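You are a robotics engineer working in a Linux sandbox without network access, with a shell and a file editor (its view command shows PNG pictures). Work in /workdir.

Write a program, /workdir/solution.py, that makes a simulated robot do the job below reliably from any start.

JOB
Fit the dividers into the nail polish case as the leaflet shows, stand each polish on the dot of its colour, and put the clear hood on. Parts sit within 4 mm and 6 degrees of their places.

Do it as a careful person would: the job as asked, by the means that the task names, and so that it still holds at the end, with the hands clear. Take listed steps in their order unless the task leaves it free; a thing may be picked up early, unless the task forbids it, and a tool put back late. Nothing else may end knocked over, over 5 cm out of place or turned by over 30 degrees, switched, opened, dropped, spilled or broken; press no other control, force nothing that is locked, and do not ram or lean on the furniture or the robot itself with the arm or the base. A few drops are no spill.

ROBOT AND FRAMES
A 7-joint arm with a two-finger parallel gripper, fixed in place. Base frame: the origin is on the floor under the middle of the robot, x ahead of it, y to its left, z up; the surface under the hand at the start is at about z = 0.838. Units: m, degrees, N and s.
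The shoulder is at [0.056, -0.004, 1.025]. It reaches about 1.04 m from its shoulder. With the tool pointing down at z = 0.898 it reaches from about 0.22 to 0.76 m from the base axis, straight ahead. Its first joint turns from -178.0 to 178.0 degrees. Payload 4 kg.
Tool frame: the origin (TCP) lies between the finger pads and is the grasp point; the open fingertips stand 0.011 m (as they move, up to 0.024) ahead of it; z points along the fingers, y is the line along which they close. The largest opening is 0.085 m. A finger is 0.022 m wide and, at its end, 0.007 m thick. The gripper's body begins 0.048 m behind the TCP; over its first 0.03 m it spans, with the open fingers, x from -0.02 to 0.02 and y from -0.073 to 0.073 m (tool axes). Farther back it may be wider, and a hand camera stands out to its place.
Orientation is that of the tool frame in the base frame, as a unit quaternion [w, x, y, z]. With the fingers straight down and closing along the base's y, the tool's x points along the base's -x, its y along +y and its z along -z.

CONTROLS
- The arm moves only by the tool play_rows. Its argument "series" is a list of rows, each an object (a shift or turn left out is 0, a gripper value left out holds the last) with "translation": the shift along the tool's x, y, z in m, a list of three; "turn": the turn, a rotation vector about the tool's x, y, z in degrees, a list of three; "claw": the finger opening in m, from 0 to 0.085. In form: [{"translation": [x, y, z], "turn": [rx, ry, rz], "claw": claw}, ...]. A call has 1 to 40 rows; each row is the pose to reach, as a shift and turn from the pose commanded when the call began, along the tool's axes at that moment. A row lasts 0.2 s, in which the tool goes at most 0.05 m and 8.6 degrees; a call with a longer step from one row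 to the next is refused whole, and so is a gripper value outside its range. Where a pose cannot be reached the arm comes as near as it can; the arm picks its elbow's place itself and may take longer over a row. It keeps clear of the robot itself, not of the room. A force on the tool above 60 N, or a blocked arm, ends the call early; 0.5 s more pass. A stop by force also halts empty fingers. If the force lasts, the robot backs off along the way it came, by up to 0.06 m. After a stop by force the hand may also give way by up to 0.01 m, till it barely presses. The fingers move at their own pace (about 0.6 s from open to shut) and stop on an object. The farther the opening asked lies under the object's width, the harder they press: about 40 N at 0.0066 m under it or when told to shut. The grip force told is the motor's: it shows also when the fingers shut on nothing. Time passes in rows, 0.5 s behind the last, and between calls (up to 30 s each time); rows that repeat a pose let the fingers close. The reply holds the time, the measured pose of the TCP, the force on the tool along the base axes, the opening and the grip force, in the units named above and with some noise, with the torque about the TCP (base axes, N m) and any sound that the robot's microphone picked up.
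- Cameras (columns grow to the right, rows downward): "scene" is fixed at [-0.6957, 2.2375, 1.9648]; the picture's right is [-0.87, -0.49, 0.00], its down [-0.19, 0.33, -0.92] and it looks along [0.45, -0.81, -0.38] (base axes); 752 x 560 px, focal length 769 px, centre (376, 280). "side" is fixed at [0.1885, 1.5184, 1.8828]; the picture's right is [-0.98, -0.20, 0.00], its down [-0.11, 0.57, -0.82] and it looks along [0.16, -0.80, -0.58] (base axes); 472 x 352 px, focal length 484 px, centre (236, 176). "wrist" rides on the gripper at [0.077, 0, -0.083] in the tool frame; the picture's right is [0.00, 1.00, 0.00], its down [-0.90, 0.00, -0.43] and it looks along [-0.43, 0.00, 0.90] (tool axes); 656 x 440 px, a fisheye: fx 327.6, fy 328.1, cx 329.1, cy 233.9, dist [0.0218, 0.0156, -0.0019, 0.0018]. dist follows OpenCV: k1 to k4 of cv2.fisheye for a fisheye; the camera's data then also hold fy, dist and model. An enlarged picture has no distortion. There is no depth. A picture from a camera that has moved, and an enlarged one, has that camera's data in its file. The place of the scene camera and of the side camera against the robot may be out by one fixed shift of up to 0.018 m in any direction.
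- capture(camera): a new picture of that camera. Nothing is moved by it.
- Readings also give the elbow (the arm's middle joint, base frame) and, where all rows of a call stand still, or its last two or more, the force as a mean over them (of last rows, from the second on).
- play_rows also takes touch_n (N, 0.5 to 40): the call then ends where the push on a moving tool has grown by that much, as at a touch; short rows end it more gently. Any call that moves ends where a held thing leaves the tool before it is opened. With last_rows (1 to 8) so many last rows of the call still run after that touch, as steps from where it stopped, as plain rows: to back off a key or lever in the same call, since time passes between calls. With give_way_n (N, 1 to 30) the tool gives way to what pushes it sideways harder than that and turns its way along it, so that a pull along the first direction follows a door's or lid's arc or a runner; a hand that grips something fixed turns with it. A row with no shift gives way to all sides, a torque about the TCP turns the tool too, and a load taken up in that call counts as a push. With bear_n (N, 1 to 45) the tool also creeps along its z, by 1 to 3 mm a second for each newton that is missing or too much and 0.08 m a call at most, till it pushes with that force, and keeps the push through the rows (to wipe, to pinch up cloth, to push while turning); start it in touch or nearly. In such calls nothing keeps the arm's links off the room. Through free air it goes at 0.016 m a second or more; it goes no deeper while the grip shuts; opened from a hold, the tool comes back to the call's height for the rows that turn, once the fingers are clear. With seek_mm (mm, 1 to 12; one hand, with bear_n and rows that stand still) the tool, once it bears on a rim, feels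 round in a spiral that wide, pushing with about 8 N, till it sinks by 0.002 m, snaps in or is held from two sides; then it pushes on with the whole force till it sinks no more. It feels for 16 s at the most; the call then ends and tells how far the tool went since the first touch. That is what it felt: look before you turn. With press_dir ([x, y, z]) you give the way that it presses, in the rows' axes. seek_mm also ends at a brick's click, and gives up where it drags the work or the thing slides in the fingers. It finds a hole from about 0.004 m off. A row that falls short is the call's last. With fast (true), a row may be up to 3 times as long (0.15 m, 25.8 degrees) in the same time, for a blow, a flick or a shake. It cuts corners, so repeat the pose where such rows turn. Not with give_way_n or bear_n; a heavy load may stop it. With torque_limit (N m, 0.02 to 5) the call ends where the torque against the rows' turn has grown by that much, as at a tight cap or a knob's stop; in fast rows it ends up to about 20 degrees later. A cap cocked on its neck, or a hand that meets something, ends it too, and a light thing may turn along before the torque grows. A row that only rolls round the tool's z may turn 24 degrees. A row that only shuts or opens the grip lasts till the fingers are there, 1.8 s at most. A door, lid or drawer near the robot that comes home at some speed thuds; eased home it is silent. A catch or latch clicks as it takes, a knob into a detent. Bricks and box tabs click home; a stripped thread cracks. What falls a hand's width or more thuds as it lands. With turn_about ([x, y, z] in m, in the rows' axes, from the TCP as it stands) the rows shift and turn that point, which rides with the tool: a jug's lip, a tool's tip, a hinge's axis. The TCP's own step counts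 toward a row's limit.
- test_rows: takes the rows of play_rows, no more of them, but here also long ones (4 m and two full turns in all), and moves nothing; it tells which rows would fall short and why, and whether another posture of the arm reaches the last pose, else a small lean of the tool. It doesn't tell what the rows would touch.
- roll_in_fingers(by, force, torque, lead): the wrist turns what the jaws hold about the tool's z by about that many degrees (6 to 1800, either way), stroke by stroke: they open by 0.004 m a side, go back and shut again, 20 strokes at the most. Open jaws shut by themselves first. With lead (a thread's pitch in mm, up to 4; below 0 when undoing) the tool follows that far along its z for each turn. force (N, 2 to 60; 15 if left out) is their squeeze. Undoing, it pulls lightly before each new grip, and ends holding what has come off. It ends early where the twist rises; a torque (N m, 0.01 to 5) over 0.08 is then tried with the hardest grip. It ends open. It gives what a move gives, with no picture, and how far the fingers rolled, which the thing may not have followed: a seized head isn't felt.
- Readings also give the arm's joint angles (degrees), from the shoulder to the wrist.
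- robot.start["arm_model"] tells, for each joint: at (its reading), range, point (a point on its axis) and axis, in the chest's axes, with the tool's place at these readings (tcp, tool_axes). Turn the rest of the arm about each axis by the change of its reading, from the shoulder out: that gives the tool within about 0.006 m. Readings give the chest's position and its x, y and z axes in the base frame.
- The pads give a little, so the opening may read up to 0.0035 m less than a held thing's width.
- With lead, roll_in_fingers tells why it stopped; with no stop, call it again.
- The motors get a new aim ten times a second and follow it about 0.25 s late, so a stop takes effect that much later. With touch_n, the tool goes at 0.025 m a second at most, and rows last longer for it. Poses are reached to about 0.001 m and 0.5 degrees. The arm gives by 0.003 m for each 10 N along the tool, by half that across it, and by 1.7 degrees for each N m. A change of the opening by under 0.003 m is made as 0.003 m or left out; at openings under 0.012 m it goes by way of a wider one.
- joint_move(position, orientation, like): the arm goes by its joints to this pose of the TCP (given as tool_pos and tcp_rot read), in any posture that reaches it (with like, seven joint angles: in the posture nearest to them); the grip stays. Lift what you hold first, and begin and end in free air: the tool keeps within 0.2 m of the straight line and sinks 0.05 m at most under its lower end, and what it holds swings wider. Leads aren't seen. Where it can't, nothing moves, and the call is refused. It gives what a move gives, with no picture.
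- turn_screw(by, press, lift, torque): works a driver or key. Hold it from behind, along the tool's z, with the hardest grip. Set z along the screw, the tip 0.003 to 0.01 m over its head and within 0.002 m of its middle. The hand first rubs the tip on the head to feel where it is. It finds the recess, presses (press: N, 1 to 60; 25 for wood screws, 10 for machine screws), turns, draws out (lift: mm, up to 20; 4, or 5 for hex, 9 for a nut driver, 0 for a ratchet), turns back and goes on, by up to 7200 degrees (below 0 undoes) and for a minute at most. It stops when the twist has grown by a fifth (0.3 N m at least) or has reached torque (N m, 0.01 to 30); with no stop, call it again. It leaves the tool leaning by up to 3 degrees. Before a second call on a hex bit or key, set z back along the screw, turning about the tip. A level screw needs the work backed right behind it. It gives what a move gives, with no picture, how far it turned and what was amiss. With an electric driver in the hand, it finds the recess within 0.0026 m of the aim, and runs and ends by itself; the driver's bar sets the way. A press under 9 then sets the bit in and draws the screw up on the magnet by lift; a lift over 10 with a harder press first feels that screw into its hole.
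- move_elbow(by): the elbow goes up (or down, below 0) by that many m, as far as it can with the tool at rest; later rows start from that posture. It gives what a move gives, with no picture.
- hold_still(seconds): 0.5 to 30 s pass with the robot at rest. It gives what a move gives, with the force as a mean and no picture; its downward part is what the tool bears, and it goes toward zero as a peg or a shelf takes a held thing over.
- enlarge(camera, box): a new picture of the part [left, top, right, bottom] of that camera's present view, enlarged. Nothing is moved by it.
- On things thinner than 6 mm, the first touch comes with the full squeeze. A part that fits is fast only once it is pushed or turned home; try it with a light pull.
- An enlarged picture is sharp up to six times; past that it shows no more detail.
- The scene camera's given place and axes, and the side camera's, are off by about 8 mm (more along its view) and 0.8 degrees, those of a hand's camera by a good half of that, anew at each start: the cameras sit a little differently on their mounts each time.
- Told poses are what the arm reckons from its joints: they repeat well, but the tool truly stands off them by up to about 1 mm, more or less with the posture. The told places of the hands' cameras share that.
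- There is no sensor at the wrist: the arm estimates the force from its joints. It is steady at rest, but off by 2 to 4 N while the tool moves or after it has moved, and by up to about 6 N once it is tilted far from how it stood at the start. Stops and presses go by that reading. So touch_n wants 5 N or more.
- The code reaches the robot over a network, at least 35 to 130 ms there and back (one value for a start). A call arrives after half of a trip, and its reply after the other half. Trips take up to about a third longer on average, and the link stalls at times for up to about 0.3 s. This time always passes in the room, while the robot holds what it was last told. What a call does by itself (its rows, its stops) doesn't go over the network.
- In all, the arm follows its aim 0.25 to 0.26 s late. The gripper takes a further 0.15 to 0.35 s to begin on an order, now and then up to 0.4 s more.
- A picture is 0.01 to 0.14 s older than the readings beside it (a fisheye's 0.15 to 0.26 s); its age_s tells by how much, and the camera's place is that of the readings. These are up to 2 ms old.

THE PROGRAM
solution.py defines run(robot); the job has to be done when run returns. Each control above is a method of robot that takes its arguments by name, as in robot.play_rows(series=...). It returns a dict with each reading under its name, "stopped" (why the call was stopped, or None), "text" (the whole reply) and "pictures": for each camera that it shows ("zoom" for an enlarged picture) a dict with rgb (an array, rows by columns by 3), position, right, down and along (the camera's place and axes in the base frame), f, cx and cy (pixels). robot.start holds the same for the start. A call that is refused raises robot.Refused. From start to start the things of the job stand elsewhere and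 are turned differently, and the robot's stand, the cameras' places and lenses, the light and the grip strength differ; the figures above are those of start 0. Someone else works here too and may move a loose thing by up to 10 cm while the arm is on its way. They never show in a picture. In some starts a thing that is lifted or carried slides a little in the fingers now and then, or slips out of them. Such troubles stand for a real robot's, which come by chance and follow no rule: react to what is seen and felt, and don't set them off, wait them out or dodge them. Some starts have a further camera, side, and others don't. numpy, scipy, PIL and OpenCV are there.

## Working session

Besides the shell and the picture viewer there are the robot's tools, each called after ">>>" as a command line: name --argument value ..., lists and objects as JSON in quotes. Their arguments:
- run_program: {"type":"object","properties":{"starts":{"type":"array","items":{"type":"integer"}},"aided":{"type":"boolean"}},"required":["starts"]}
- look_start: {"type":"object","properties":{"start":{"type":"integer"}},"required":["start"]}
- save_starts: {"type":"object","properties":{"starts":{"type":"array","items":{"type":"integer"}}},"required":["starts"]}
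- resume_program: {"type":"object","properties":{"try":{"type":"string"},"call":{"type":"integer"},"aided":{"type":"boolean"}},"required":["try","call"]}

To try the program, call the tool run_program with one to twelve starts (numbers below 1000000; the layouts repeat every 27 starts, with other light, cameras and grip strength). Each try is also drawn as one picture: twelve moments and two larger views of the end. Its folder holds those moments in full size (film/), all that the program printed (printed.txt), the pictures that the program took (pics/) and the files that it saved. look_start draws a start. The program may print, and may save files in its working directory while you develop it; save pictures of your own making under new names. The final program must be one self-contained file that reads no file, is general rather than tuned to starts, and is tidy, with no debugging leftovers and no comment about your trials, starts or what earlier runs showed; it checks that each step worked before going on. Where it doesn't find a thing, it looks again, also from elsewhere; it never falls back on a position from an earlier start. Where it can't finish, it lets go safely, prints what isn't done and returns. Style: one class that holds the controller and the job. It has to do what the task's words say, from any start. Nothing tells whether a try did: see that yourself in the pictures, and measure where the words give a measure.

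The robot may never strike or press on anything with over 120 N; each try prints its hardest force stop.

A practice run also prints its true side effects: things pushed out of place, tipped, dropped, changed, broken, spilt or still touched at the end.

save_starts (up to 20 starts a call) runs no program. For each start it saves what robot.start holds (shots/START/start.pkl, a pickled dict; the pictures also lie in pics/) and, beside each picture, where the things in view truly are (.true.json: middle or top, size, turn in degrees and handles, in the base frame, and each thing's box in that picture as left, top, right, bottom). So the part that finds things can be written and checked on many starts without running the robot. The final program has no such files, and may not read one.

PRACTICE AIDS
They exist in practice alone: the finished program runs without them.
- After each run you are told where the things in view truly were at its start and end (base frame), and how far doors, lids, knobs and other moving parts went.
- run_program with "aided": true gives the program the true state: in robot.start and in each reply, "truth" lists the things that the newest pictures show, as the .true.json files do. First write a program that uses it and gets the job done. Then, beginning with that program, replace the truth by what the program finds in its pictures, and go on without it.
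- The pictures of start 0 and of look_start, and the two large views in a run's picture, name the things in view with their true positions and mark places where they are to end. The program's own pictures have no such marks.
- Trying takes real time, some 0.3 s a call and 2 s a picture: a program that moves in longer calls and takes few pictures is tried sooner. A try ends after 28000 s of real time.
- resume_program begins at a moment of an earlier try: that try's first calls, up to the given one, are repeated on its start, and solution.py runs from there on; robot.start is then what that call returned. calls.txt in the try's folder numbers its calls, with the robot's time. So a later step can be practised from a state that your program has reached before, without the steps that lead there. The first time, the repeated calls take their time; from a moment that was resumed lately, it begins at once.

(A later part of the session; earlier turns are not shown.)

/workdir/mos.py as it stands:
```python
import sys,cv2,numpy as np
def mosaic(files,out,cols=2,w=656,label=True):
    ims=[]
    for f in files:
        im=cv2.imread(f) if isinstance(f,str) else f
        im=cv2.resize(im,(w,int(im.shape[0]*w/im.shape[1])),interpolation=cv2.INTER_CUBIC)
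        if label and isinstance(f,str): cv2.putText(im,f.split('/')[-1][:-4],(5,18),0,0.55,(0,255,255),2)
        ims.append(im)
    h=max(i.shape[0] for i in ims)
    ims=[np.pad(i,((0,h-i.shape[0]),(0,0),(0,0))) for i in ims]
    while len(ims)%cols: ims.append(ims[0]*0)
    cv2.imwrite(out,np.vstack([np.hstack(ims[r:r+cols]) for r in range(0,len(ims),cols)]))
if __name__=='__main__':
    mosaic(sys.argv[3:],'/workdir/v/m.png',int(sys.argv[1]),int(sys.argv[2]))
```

>>> run_program --starts '[4,17,24,19]' --aided true

```text
start 4: the program ran to its end; ended at 46 s after 35 calls; force stops 0; side effects: none; picture: runs/007_start4/film.png
truly, at the start (base frame, m): nail polish case middle [0.453, 0.339, 0.861], turned -51.0 degrees; long grey divider middle [0.607, 0.291, 0.863], turned 46.0 degrees; short brown divider middle [0.662, 0.238, 0.863], turned 46.0 degrees; long grey divider middle [0.635, 0.265, 0.863], turned 46.0 degrees; short brown divider middle [0.689, 0.212, 0.863], turned 46.0 degrees; blue nail polish middle [0.215, 0.564, 0.882], turned -151.0 degrees; yellow nail polish middle [0.313, 0.602, 0.882], turned 39.0 degrees; pink nail polish middle [0.429, 0.542, 0.882], turned -154.0 degrees; teal nail polish middle [0.371, 0.58, 0.882], turned 106.0 degrees; red nail polish middle [0.303, 0.527, 0.882], turned 120.0 degrees; white nail polish middle [0.211, 0.7, 0.882], turned 66.0 degrees; purple nail polish middle [0.274, 0.479, 0.882], turned -94.0 degrees; orange nail polish middle [0.402, 0.491, 0.882], turned -11.0 degrees; green nail polish middle [0.324, 0.749, 0.852], turned 139.0 degrees; clear hood middle [0.761, 0.142, 0.898], turned -44.0 degrees; polish board middle [0.283, 0.573, 0.842], turned -45.0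 degrees
truly, at the end (base frame, m): nail polish case middle [0.453, 0.339, 0.861], turned -51.0 degrees; long grey divider middle [0.607, 0.291, 0.863], turned 46.0 degrees; short brown divider middle [0.662, 0.238, 0.863], turned 46.0 degrees; long grey divider middle [0.635, 0.265, 0.863], turned 46.0 degrees; short brown divider middle [0.689, 0.212, 0.863], turned 46.0 degrees; blue nail polish middle [0.215, 0.564, 0.882], turned -151.0 degrees; yellow nail polish middle [0.313, 0.602, 0.882], turned 39.0 degrees; pink nail polish middle [0.429, 0.542, 0.882], turned -154.0 degrees; teal nail polish middle [0.371, 0.58, 0.882], turned 106.0 degrees; red nail polish middle [0.303, 0.527, 0.882], turned 120.0 degrees; white nail polish middle [0.211, 0.7, 0.882], turned 66.0 degrees; purple nail polish middle [0.274, 0.479, 0.882], turned -94.0 degrees; orange nail polish middle [0.402, 0.491, 0.882], turned -11.0 degrees; green nail polish middle [0.324, 0.749, 0.852], turned 139.0 degrees; clear hood middle [0.761, 0.142, 0.898], turned -44.0 degrees; wax warmer dial middle [0.392, 0.619, 0.878], turned to 0.0 degrees (shut 0.0, open 180.0)
truly, parts that move: straightener jaw turns from 0 (shut) to 8 (open) degrees: 8 at the start, 8 to 8 on the way, 8 at the end; nail drawer slides from 0 (shut) to 360 (open) mm: 0 at the start, 0 to 0 on the way, 0 at the end; hair straightener switch slides from 0 (shut) to 10 (open) mm: 0 at the start, 0 to 0 on the way, 0 at the end; make-up mirror head turns from 0 (shut) to 25 (open) degrees: 0 at the start, 0 to 0 on the way, 0 at the end; steamer nozzle turns from 0 (shut) to 30 (open) degrees: -0 at the start, -0 to -0 on the way, -0 at the end; wax warmer dial turns from 0 (shut) to 180 (open) degrees: 0 at the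 start, 0 to 0 on the way, 0 at the end
18.6, 15.3, -9.7, 101.7, -1.3, 48.8, 13.8] t 18.0 []
go [0.5646 0.3409 1.0213] err mm [-0.4  0.7  0.2] deg [ 0.26  0.1  -0.01] F [1.3, 0.5, 0.2] w 0.0851 0.1 q [20.0, 48.6, -27.9, 41.4, 10.2, 93.7, 92.2] t 21.5 []
go [0.4084 0.2757 0.9983] err mm [ 0.2 -1.  -0.9] deg [-0.2  -0.16  0.19] F [1.8, 1.4, -0.4] w 0.0851 0.0 q [18.3, 23.7, -29.2, 89.1, 12.2, 70.4, 81.4] t 23.7 []
go [0.4086 0.2747 1.0974] err mm [-0.2  0.4  1.2] deg [ 0.1  -0.05  0.  ] F [1.2, 0.7, -0.8] w 0.0851 0.1 q [18.5, 20.6, -30.1, 74.4, 10.4, 87.6, 83.5] t 25.1 []
s0 20 [40. -6.  0. 94.  0. 72. -0.]
go [0.3485 0.2402 1.1657] err mm [ 0.5  0.1 -0.2] deg [0.01 0.28 0.03] F [1.0, 0.7, -2.5] w 0.0851 0.1 q [12.9, -5.8, -22.7, 92.8, -3.8, 72.8, 4.3] t 28.3 []
s1 20 [19.  0.  0. 88. -0. 72.  0.]
go [0.4608 0.1341 1.1657] err mm [ 0.4 -0.9 -0.2] deg [ 0.23 -0.28  0.35] F [0.8, 0.2, 0.4] w 0.0851 0.1 q [4.5, 0.5, -13.5, 87.6, -0.2, 71.6, 0.8] t 30.1 []
s2 20 [ 2. 15.  0. 71.  0. 74. -0.]
go [0.5858 0.0192 1.1657] err mm [-1.3 -0.4  0.2] deg [-0.26 -0.04 -0.62] F [1.5, 0.4, 0.1] w 0.0851 0.1 q [-1.8, 14.8, -5.7, 70.8, 2.4, 74.6, -2.1] t 32.2 []
s3 20 [13. 26.  0. 54.  0. 80.  0.]
go [0.6436 0.138  1.1657] err mm [-0.5  1.1  0.1] deg [0.17 0.07 0.26] F [-1.5, 0.7, -0.9] w 0.0851 0.1 q [8.3, 26.3, -9.3, 54.1, 4.9, 79.9, -2.5] t 33.9 []
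s4 20 [56. -5.  0. 93.  0. 72. -0.]
go [0.2729 0.3167 1.1657] err mm [-0.4 -1.3 -0.1] deg [-0.14  0.11 -0.04] F [0.5, 1.3, 0.3] w 0.0851 0.1 q [22.6, -5.3, -29.0, 92.1, -4.1, 72.7, 4.6] t 37.0 []
s5 20 [73.  1.  0. 87.  0. 72. -0.]
go [0.1856 0.4101 1.1657] err mm [0.3 0.4 0. ] deg [-0.01 -0.11  0.33] F [2.6, 0.7, -1.2] w 0.0851 0.0 q [33.8, 3.0, -41.1, 85.7, 2.7, 72.0, -1.7] t 38.6 []
s6 20 [86. 12.  0. 74.  0. 74.  0.]
go [0.0963 0.5073 1.1657] err mm [-0.   0.6 -0.6] deg [ 0.12 -0.09 -0.53] F [0.5, -0.2, 0.1] w 0.0851 0.0 q [53.9, 17.2, -46.4, 73.0, 16.9, 75.3, -13.0] t 40.3 []
s7 20 [78. 38.  0. 33. -0. 89.  0.]
go [0.2031 0.6496 1.1657] err mm [-0.1  1.  -1. ] deg [-0.28 -0.04  0.22] F [-0.9, -0.1, -0.7] w 0.0851 0.1 q [68.0, 42.0, -36.4, 30.8, 28.5, 91.6, -8.5] t 42.2 []
s8 20 [67. 26.  0. 54.  0. 80. -0.]
go [0.2944 0.5531 1.1657] err mm [-0.1 -1.4  0.6] deg [ 0.28 -0.    0.11] F [1.7, 1.8, -0.7] w 0.0851 0.0 q [48.0, 30.0, -39.5, 53.7, 23.1, 81.8, -12.3] t 43.9 []
s9 20 [55. 20.  0. 63.  0. 77. -0.]
go [0.3851 0.4587 1.1657] err mm [-0.   0.5  0.4] deg [ 0.19  0.03 -0.27] F [1.7, 1.1, -0.8] w 0.0851 0.0 q [33.3, 23.8, -37.0, 62.3, 18.1, 78.3, -11.5] t 45.6 []

start 17: the program ran to its end; ended at 46 s after 35 calls; force stops 0; side effects: none; picture: runs/007_start17/film.png
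truly, at the start (base frame, m): nail polish case middle [0.441, 0.36, 0.861], turned -51.0 degrees; long grey divider middle [0.537, 0.275, 0.863], turned 48.0 degrees; short brown divider middle [0.593, 0.224, 0.863], turned 48.0 degrees; long grey divider middle [0.565, 0.25, 0.863], turned 48.0 degrees; short brown divider middle [0.621, 0.199, 0.863], turned 48.0 degrees; blue nail polish middle [0.163, 0.594, 0.882], turned -167.0 degrees; yellow nail polish middle [0.297, 0.588, 0.882], turned -88.0 degrees; pink nail polish middle [0.236, 0.533, 0.882], turned 164.0 degrees; teal nail polish middle [0.33, 0.431, 0.882], turned 58.0 degrees; red nail polish middle [0.339, 0.536, 0.882], turned -18.0 degrees; white nail polish middle [0.217, 0.691, 0.882], turned 151.0 degrees; purple nail polish middle [0.256, 0.486, 0.882], turned 30.0 degrees; orange nail polish middle [0.377, 0.494, 0.882], turned 80.0 degrees; green nail polish middle [0.331, 0.694, 0.852], turned 129.0 degrees; clear hood middle [0.695, 0.132, 0.898], turned -42.0 degrees; polish board middle [0.262, 0.551, 0.842], turned -53.0 degrees
truly, at the end (base frame, m): nail polish case middle [0.441, 0.36, 0.861], turned -51.0 degrees; long grey divider middle [0.537, 0.275, 0.863], turned 48.0 degrees; short brown divider middle [0.593, 0.224, 0.863], turned 48.0 degrees; long grey divider middle [0.565, 0.25, 0.863], turned 48.0 degrees; short brown divider middle [0.621, 0.199, 0.863], turned 48.0 degrees; blue nail polish middle [0.163, 0.594, 0.882], turned -167.0 degrees; yellow nail polish middle [0.297, 0.588, 0.882], turned -88.0 degrees; pink nail polish middle [0.236, 0.533, 0.882], turned 164.0 degrees; teal nail polish middle [0.33, 0.431, 0.882], turned 58.0 degrees; red nail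 polish middle [0.339, 0.536, 0.882], turned -18.0 degrees; white nail polish middle [0.217, 0.691, 0.882], turned 151.0 degrees; purple nail polish middle [0.256, 0.486, 0.882], turned 30.0 degrees; orange nail polish middle [0.377, 0.494, 0.882], turned 80.0 degrees; green nail polish middle [0.331, 0.694, 0.852], turned 129.0 degrees; clear hood middle [0.695, 0.132, 0.898], turned -42.0 degrees; wax warmer dial middle [0.392, 0.619, 0.878], turned to 0.0 degrees (shut 0.0, open 180.0)
truly, parts that move: wax warmer dial turns from 0 (shut) to 180 (open) degrees: 0 at the start, 0 to 0 on the way, 0 at the end; straightener jaw turns from 0 (shut) to 8 (open) degrees: 8 at the start, 8 to 8 on the way, 8 at the end; steamer nozzle turns from 0 (shut) to 30 (open) degrees: -0 at the start, -0 to -0 on the way, -0 at the end
5.9, -13.2, 101.1, 0.7, 48.9, 11.8] t 18.3 []
go [0.5524 0.367  1.0213] err mm [-0.2 -0.1 -1.6] deg [-0.08  0.27 -0.05] F [-1.2, -0.6, 0.0] w 0.0853 0.0 q [22.5, 50.3, -30.8, 39.0, 13.2, 95.2, 91.1] t 21.8 []
go [0.3993 0.2947 0.9983] err mm [-0.3 -0.2  0.6] deg [ 0.    0.   -0.15] F [-0.9, -0.2, 0.0] w 0.0853 0.0 q [19.0, 24.9, -32.5, 87.8, 13.9, 71.3, 79.7] t 23.9 []
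go [0.399  0.2945 1.0989] err mm [-0.1  0.9  0.8] deg [ 0.16 -0.2   0.  ] F [-0.4, 0.7, -0.4] w 0.0853 0.0 q [19.4, 21.9, -33.5, 73.1, 11.9, 88.3, 81.9] t 25.1 []
s0 20 [43. -5.  0. 93.  0. 72. -0.]
go [0.3381 0.2593 1.1657] err mm [ 0.7 -0.5 -0.9] deg [0.14 0.36 0.09] F [-0.8, -0.6, 1.2] w 0.0853 0.1 q [13.6, -5.1, -25.0, 92.3, -4.0, 72.6, 4.6] t 28.3 []
s1 20 [21. -0.  0. 88.  0. 72. -0.]
go [0.4496 0.153  1.1657] err mm [0.7 0.1 1. ] deg [-0.31  0.14  0.04] F [-1.3, -0.8, 0.4] w 0.0853 0.0 q [5.3, 0.5, -16.2, 87.3, 0.4, 72.5, 0.0] t 29.9 []
s2 20 [ 4. 13.  0. 73.  0. 74. -0.]
go [0.5739 0.0385 1.1657] err mm [ 0.3 -0.2  1.5] deg [ 0.2  -0.27 -0.06] F [-1.3, 0.0, -0.2] w 0.0853 0.0 q [-1.8, 13.3, -8.0, 72.7, 2.3, 73.8, -1.7] t 31.9 []
s3 20 [15. 25.  0. 56. -0. 79.  0.]
go [0.632  0.1574 1.1657] err mm [-0.9  1.  -1.1] deg [-0.31  0.2   0.09] F [-0.5, -0.2, 0.3] w 0.0853 0.1 q [9.5, 25.6, -11.3, 55.5, 6.4, 79.6, -3.4] t 33.6 []
s4 20 [59. -4.  0. 92.  0. 72. -0.]
go [0.2627 0.3365 1.1657] err mm [-0.4 -0.9 -1.1] deg [-0.08 -0.4  -0.14] F [-0.3, 0.4, 0.4] w 0.0853 0.2 q [24.3, -3.7, -31.5, 91.2, -2.6, 71.9, 3.0] t 36.6 []
s5 20 [75.  3.  0. 84. -0. 72.  0.]
go [0.1751 0.4307 1.1657] err mm [-0.4  0.1  0.2] deg [0.16 0.2  0.14] F [-0.4, 0.1, 0.5] w 0.0853 0.1 q [36.8, 6.0, -42.7, 83.3, 5.4, 72.2, -4.3] t 38.3 []
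s6 20 [87. 15.  0. 70.  0. 75. -0.]
go [0.0853 0.5282 1.1657] err mm [-0.   0.6 -0.5] deg [-0.14 -0.3  -0.19] F [-1.8, 0.1, 0.3] w 0.0853 0.1 q [58.2, 20.5, -45.7, 69.0, 19.4, 76.9, -13.5] t 39.9 []
s7 25 [79. 38.  0. 36. -0. 81.  0.]
go [0.1939 0.6795 1.1622] err mm [-0.4 -0.1 -0. ] deg [0.22 0.35 0.09] F [-0.5, 1.1, -0.1] w 0.0853 0.0 q [67.6, 41.3, -36.8, 35.3, 28.6, 83.1, -9.7] t 42.1 []
s8 20 [69. 29.  0. 50. -0. 81.  0.]
go [0.2836 0.5736 1.1657] err mm [ 0.7 -0.1  0.7] deg [-0.03  0.03  0.04] F [-1.9, -0.5, 0.3] w 0.0853 0.0 q [52.9, 32.5, -36.3, 48.5, 23.0, 84.1, -11.1] t 43.9 []
s9 20 [57. 22.  0. 61. -0. 77. -0.]
go [0.3744 0.4788 1.1657] err mm [ 0.3 -0.   0.3] deg [-0.05 -0.07  0.16] F [-1.6, 0.4, 0.6] w 0.0853 0.1 q [36.3, 25.5, -37.0, 59.9, 19.1, 79.3, -11.3] t 45.5 []

start 24: the program ran to its end; ended at 45 s after 35 calls; force stops 0; side effects: none; picture: runs/007_start24/film.png
truly, at the start (base frame, m): nail polish case middle [0.406, 0.406, 0.861], turned -43.0 degrees; long grey divider middle [0.513, 0.307, 0.863], turned 42.0 degrees; short brown divider middle [0.563, 0.25, 0.863], turned 42.0 degrees; long grey divider middle [0.538, 0.278, 0.863], turned 42.0 degrees; short brown divider middle [0.588, 0.221, 0.863], turned 42.0 degrees; blue nail polish middle [0.174, 0.811, 0.853], turned 44.0 degrees; yellow nail polish middle [0.129, 0.527, 0.852], turned 134.0 degrees; pink nail polish middle [0.225, 0.583, 0.882], turned 56.0 degrees; teal nail polish middle [0.372, 0.562, 0.882], turned -34.0 degrees; red nail polish middle [0.269, 0.475, 0.882], turned -174.0 degrees; white nail polish middle [0.247, 0.535, 0.882], turned 167.0 degrees; purple nail polish middle [0.107, 0.66, 0.882], turned -140.0 degrees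; orange nail polish middle [0.341, 0.633, 0.882], turned 48.0 degrees; green nail polish middle [0.169, 0.687, 0.882], turned 134.0 degrees; clear hood middle [0.655, 0.147, 0.898], turned -48.0 degrees; divider board middle [0.603, 0.205, 0.848], turned -48.0 degrees
truly, at the end (base frame, m): nail polish case middle [0.406, 0.406, 0.861], turned -43.0 degrees; long grey divider middle [0.513, 0.307, 0.863], turned 42.0 degrees; short brown divider middle [0.563, 0.25, 0.863], turned 42.0 degrees; long grey divider middle [0.538, 0.278, 0.863], turned 42.0 degrees; short brown divider middle [0.588, 0.221, 0.863], turned 42.0 degrees; blue nail polish middle [0.174, 0.811, 0.853], turned 44.0 degrees; yellow nail polish middle [0.129, 0.527, 0.852], turned 134.0 degrees; pink nail polish middle [0.225, 0.583, 0.882], turned 56.0 degrees; teal nail polish middle [0.372, 0.562, 0.882], turned -34.0 degrees; red nail polish middle [0.269, 0.475, 0.882], turned -174.0 degrees; white nail polish middle [0.247, 0.535, 0.882], turned 167.0 degrees; purple nail polish middle [0.107, 0.66, 0.882], turned -140.0 degrees; orange nail polish middle [0.341, 0.633, 0.882], turned 48.0 degrees; green nail polish middle [0.169, 0.687, 0.882], turned 134.0 degrees; clear hood middle [0.655, 0.147, 0.898], turned -48.0 degrees; wax warmer dial middle [0.357, 0.654, 0.878], turned to -0.0 degrees (shut 0.0, open 180.0)
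truly, parts that move: wax warmer dial turns from 0 (shut) to 180 (open) degrees: -0 at the start, -0 to -0 on the way, -0 at the end; straightener jaw turns from 0 (shut) to 8 (open) degrees: 8 at the start, 8 to 8 on the way, 8 at the end; steamer nozzle turns from 0 (shut) to 30 (open) degrees: -0 at the start, -0 to -0 on the way, -0 at the end
1.7, 99.7, -0.1, 48.9, 12.4] t 18.7 []
go [0.516  0.425  1.0213] err mm [-0.3  0.7  0.3] deg [-0.35  0.03  0.17] F [-1.9, 0.0, -1.5] w 0.0853 0.1 q [30.5, 52.0, -29.2, 34.4, 12.9, 97.6, 91.9] t 22.1 []
go [0.3716 0.3366 0.9983] err mm [ 0.1 -0.3 -0.8] deg [ 0.21 -0.08  0.09] F [-0.2, -0.2, -0.9] w 0.0853 0.1 q [26.4, 25.8, -31.1, 86.4, 13.6, 71.3, 80.3] t 24.2 []
go [0.3717 0.3363 1.0975] err mm [0.3 0.4 0.2] deg [0.15 0.07 0.11] F [-0.4, 0.9, -1.7] w 0.0853 0.1 q [26.9, 23.0, -32.1, 71.6, 11.8, 88.3, 82.5] t 25.4 []
s0 20 [51. -4.  0. 92. -0. 72.  0.]
go [0.3074 0.3013 1.1657] err mm [ 0.1 -0.2 -0.5] deg [-0.01  0.01 -0.14] F [-0.1, 0.0, -3.0] w 0.0853 0.1 q [23.3, -3.8, -24.5, 91.4, -2.5, 72.1, 2.8] t 28.6 []
s1 20 [29. -2.  0. 90. -0. 72.  0.]
go [0.4169 0.1941 1.1657] err mm [-0.2  0.5  0.4] deg [-0.12 -0.    0.14] F [-1.5, 0.2, -0.9] w 0.0853 0.1 q [13.7, -1.5, -14.2, 89.4, -0.5, 72.1, 0.8] t 30.3 []
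s2 20 [10.  9.  0. 78. -0. 73.  0.]
go [0.5394 0.0805 1.1657] err mm [-0.1 -0.7 -0.2] deg [ 0.01 -0.23 -0.22] F [-2.1, 0.2, -2.3] w 0.0853 0.0 q [5.2, 9.1, -5.2, 78.1, 1.2, 72.7, -0.9] t 32.1 []
s3 20 [20. 22.  0. 61.  0. 77. -0.]
go [0.5981 0.1998 1.1657] err mm [-0.6  0.6 -0.2] deg [-0.2   0.06 -0.04] F [-2.1, -0.7, -0.6] w 0.0853 0.1 q [15.1, 22.2, -9.2, 60.4, 4.7, 77.7, -2.9] t 33.7 []
s4 20 [66. -0.  0. 88.  0. 72. -0.]
go [0.2323 0.3801 1.1657] err mm [-0.4 -1.1  1.9] deg [0.11 0.18 0.22] F [-2.1, -0.4, -1.7] w 0.0853 0.1 q [34.1, 0.3, -30.9, 87.4, -0.3, 72.3, 0.9] t 36.9 []
s5 20 [80.  9.  0. 79. -0. 73.  0.]
go [0.1438 0.4758 1.1657] err mm [ 0.1  0.1 -0.1] deg [ 0.27 -0.22 -0.1 ] F [0.3, 0.1, -0.9] w 0.0853 0.0 q [49.1, 11.6, -39.6, 77.8, 10.4, 73.1, -8.1] t 38.5 []
s6 20 [91. 22.  0. 61. -0. 77.  0.]
go [0.053  0.5742 1.1657] err mm [-0.3  0.3 -1. ] deg [-0.21  0.14 -0.1 ] F [-1.3, 0.5, -0.5] w 0.0853 0.0 q [68.9, 26.5, -40.4, 59.4, 21.3, 79.9, -12.9] t 40.0 []
s7 30 [82. 43.  0. 30. -0. 78. -0.]
go [0.1621 0.7346 1.1596] err mm [ 0.5 -0.3 -0. ] deg [-0.09  0.04  0.28] F [-2.7, -0.2, -0.7] w 0.0853 0.0 q [74.1, 45.7, -33.0, 28.1, 28.1, 79.8, -7.3] t 42.0 []
s8 20 [73. 35.  0. 40. -0. 86.  0.]
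go [0.2516 0.6186 1.1657] err mm [-0.3 -0.5  0.1] deg [ 0.03  0.03 -0.3 ] F [-1.6, -0.2, 0.0] w 0.0853 0.0 q [61.6, 37.3, -32.3, 39.0, 23.2, 87.4, -9.4] t 43.7 []
s9 20 [62. 25.  0. 56. -0. 79. -0.]
go [0.3427 0.5229 1.1657] err mm [0.2 1.  0.2] deg [ 0.11 -0.2   0.1 ] F [-1.6, 1.1, -2.0] w 0.0853 0.0 q [45.8, 28.0, -31.5, 54.9, 18.0, 80.5, -9.8] t 45.3 []

start 19: the program ran to its end; ended at 47 s after 35 calls; force stops 0; side effects: none; picture: runs/007_start19/film.png
truly, at the start (base frame, m): nail polish case middle [0.442, 0.384, 0.861], turned -49.0 degrees; long grey divider middle [0.547, 0.292, 0.863], turned 43.0 degrees; short brown divider middle [0.599, 0.237, 0.863], turned 43.0 degrees; long grey divider middle [0.573, 0.264, 0.863], turned 43.0 degrees; short brown divider middle [0.625, 0.209, 0.863], turned 43.0 degrees; blue nail polish middle [0.306, 0.646, 0.882], turned 108.0 degrees; yellow nail polish middle [0.423, 0.542, 0.882], turned -16.0 degrees; pink nail polish middle [0.279, 0.579, 0.882], turned -133.0 degrees; teal nail polish middle [0.136, 0.609, 0.882], turned 140.0 degrees; red nail polish middle [0.197, 0.645, 0.882], turned -115.0 degrees; white nail polish middle [0.153, 0.492, 0.852], turned 138.0 degrees; purple nail polish middle [0.346, 0.534, 0.882], turned -143.0 degrees; orange nail polish middle [0.271, 0.378, 0.852], turned -49.0 degrees; green nail polish middle [0.276, 0.496, 0.882], turned 26.0 degrees; clear hood middle [0.694, 0.136, 0.898], turned -47.0 degrees; polish board middle [0.28, 0.571, 0.842], turned -44.0 degrees
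truly, at the end (base frame, m): nail polish case middle [0.442, 0.384, 0.861], turned -49.0 degrees; long grey divider middle [0.547, 0.292, 0.863], turned 43.0 degrees; short brown divider middle [0.599, 0.237, 0.863], turned 43.0 degrees; long grey divider middle [0.573, 0.264, 0.863], turned 43.0 degrees; short brown divider middle [0.625, 0.209, 0.863], turned 43.0 degrees; blue nail polish middle [0.306, 0.646, 0.882], turned 108.0 degrees; yellow nail polish middle [0.423, 0.542, 0.882], turned -16.0 degrees; pink nail polish middle [0.279, 0.579, 0.882], turned -133.0 degrees; teal nail polish middle [0.136, 0.609, 0.882], turned 140.0 degrees; red nail polish middle [0.197, 0.645, 0.882], turned -115.0 degrees; white nail polish middle [0.153, 0.492, 0.852], turned 138.0 degrees; purple nail polish middle [0.346, 0.534, 0.882], turned -143.0 degrees; orange nail polish middle [0.271, 0.378, 0.852], turned -49.0 degrees; green nail polish middle [0.276, 0.496, 0.882], turned 26.0 degrees; clear hood middle [0.694, 0.136, 0.898], turned -47.0 degrees; wax warmer dial middle [0.392, 0.619, 0.878], turned to 0.0 degrees (shut 0.0, open 180.0)
truly, parts that move: wax warmer dial turns from 0 (shut) to 180 (open) degrees: 0 at the start, 0 to 0 on the way, 0 at the end; straightener jaw turns from 0 (shut) to 8 (open) degrees: 8 at the start, 8 to 8 on the way, 8 at the end; steamer nozzle turns from 0 (shut) to 30 (open) degrees: -0 at the start, -0 to -0 on the way, -0 at the end
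 q [22.6, 18.2, -11.4, 97.6, 0.1, 50.1, 12.4] t 18.4 []
go [0.5532 0.3944 1.0213] err mm [-0.1  0.1  0.5] deg [ 0.01 -0.44 -0.28] F [0.8, -0.8, -0.5] w 0.0852 0.1 q [26.8, 52.9, -28.7, 32.3, 12.9, 98.0, 91.9] t 22.0 []
go [0.4023 0.3175 0.9983] err mm [ 0.3 -0.2  0.1] deg [-0.06  0.15  0.18] F [0.1, -0.9, -0.8] w 0.0852 0.1 q [23.1, 27.1, -30.4, 84.1, 13.9, 72.7, 80.4] t 24.2 []
go [0.4026 0.3173 1.0984] err mm [ 0.2 -0.2  0.5] deg [0. 0. 0.] F [0.8, 0.5, -1.6] w 0.0852 0.1 q [23.7, 24.3, -31.3, 69.4, 12.2, 89.6, 82.6] t 25.6 []
s0 20 [45. -3.  0. 91. -0. 72.  0.]
go [0.3403 0.2821 1.1657] err mm [ 0.  -0.1 -0.8] deg [ 0.45  0.24 -0.09] F [0.6, 0.4, -0.5] w 0.0852 0.1 q [19.9, -2.8, -22.8, 90.6, -2.4, 71.8, 2.6] t 28.8 []
s1 20 [24.  1.  0. 87. -0. 72.  0.]
go [0.4514 0.1751 1.1657] err mm [ 0.5 -0.8  1.5] deg [-0.33 -0.32  0.08] F [0.5, -1.0, -0.6] w 0.0852 0.0 q [11.0, 1.5, -13.5, 86.3, 0.9, 72.0, -0.4] t 30.5 []
s2 20 [ 7. 14.  0. 72. -0. 74. -0.]
go [0.5751 0.0607 1.1657] err mm [ 0.1  0.6 -0.6] deg [-0.1   0.03 -0.21] F [0.1, -0.7, -0.5] w 0.0852 0.1 q [3.0, 13.9, -5.1, 72.0, 1.9, 74.3, -1.5] t 32.4 []
s3 20 [17. 26.  0. 54.  0. 80.  0.]
go [0.6334 0.1799 1.1657] err mm [-1.   0.4  0.2] deg [0.27 0.24 0.03] F [0.6, -1.8, -0.4] w 0.0852 0.0 q [12.8, 26.5, -8.6, 53.8, 4.4, 80.1, -2.4] t 34.2 []
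s4 20 [60. -1.  0. 89. -0. 72.  0.]
go [0.2647 0.3599 1.1657] err mm [-0.8 -1.3 -1.2] deg [-0.36 -0.23  0.29] F [-0.1, -1.1, 0.0] w 0.0852 0.1 q [30.7, -0.2, -29.3, 88.3, 0.1, 72.0, 0.8] t 37.3 []
s5 20 [76.  7.  0. 81.  0. 72. -0.]
go [0.1765 0.4545 1.1657] err mm [ 0.4  0.7 -0.4] deg [0.38 0.15 0.14] F [-0.1, -0.3, -0.1] w 0.0852 0.0 q [43.6, 9.3, -38.4, 80.1, 7.6, 72.4, -6.0] t 39.2 []
s6 20 [87. 19.  0. 65. -0. 76.  0.]
go [0.0864 0.5522 1.1657] err mm [ 0.2  0.1 -0.1] deg [-0.11  0.06 -0.39] F [1.2, -1.2, 0.2] w 0.0852 0.1 q [63.3, 23.1, -40.6, 64.1, 19.4, 78.3, -12.8] t 41.0 []
s7 30 [79. 39.  0. 37. -0. 74.  0.]
go [0.1968 0.7128 1.1596] err mm [ 0.4  0.5 -0.1] deg [-0.31 -0.2   0.14] F [0.6, -0.3, -0.2] w 0.0852 0.1 q [69.4, 42.4, -33.0, 35.0, 27.3, 76.8, -8.9] t 42.9 []
s8 20 [69. 33.  0. 43.  0. 84. -0.]
go [0.2851 0.5974 1.1657] err mm [-0.6 -0.4 -0.9] deg [0.25 0.29 0.02] F [0.2, -1.0, 0.1] w 0.0852 0.1 q [56.9, 35.5, -32.3, 42.5, 21.8, 85.7, -9.4] t 44.8 []
s9 20 [58. 25.  0. 56.  0. 79. -0.]
go [0.3762 0.5024 1.1657] err mm [ 0.5 -0.4  1. ] deg [0.11 0.06 0.02] F [0.9, -0.9, -0.8] w 0.0852 0.1 q [42.1, 27.6, -30.7, 55.1, 17.1, 80.5, -9.4] t 46.6 []
```

```bash
cd /workdir/runs; python3 ../mos.py 2 984 007_start4/s8.png 007_start24/s7.png 007_start17/s8.png 007_start19/s5.png
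```

```text
(no output)
```

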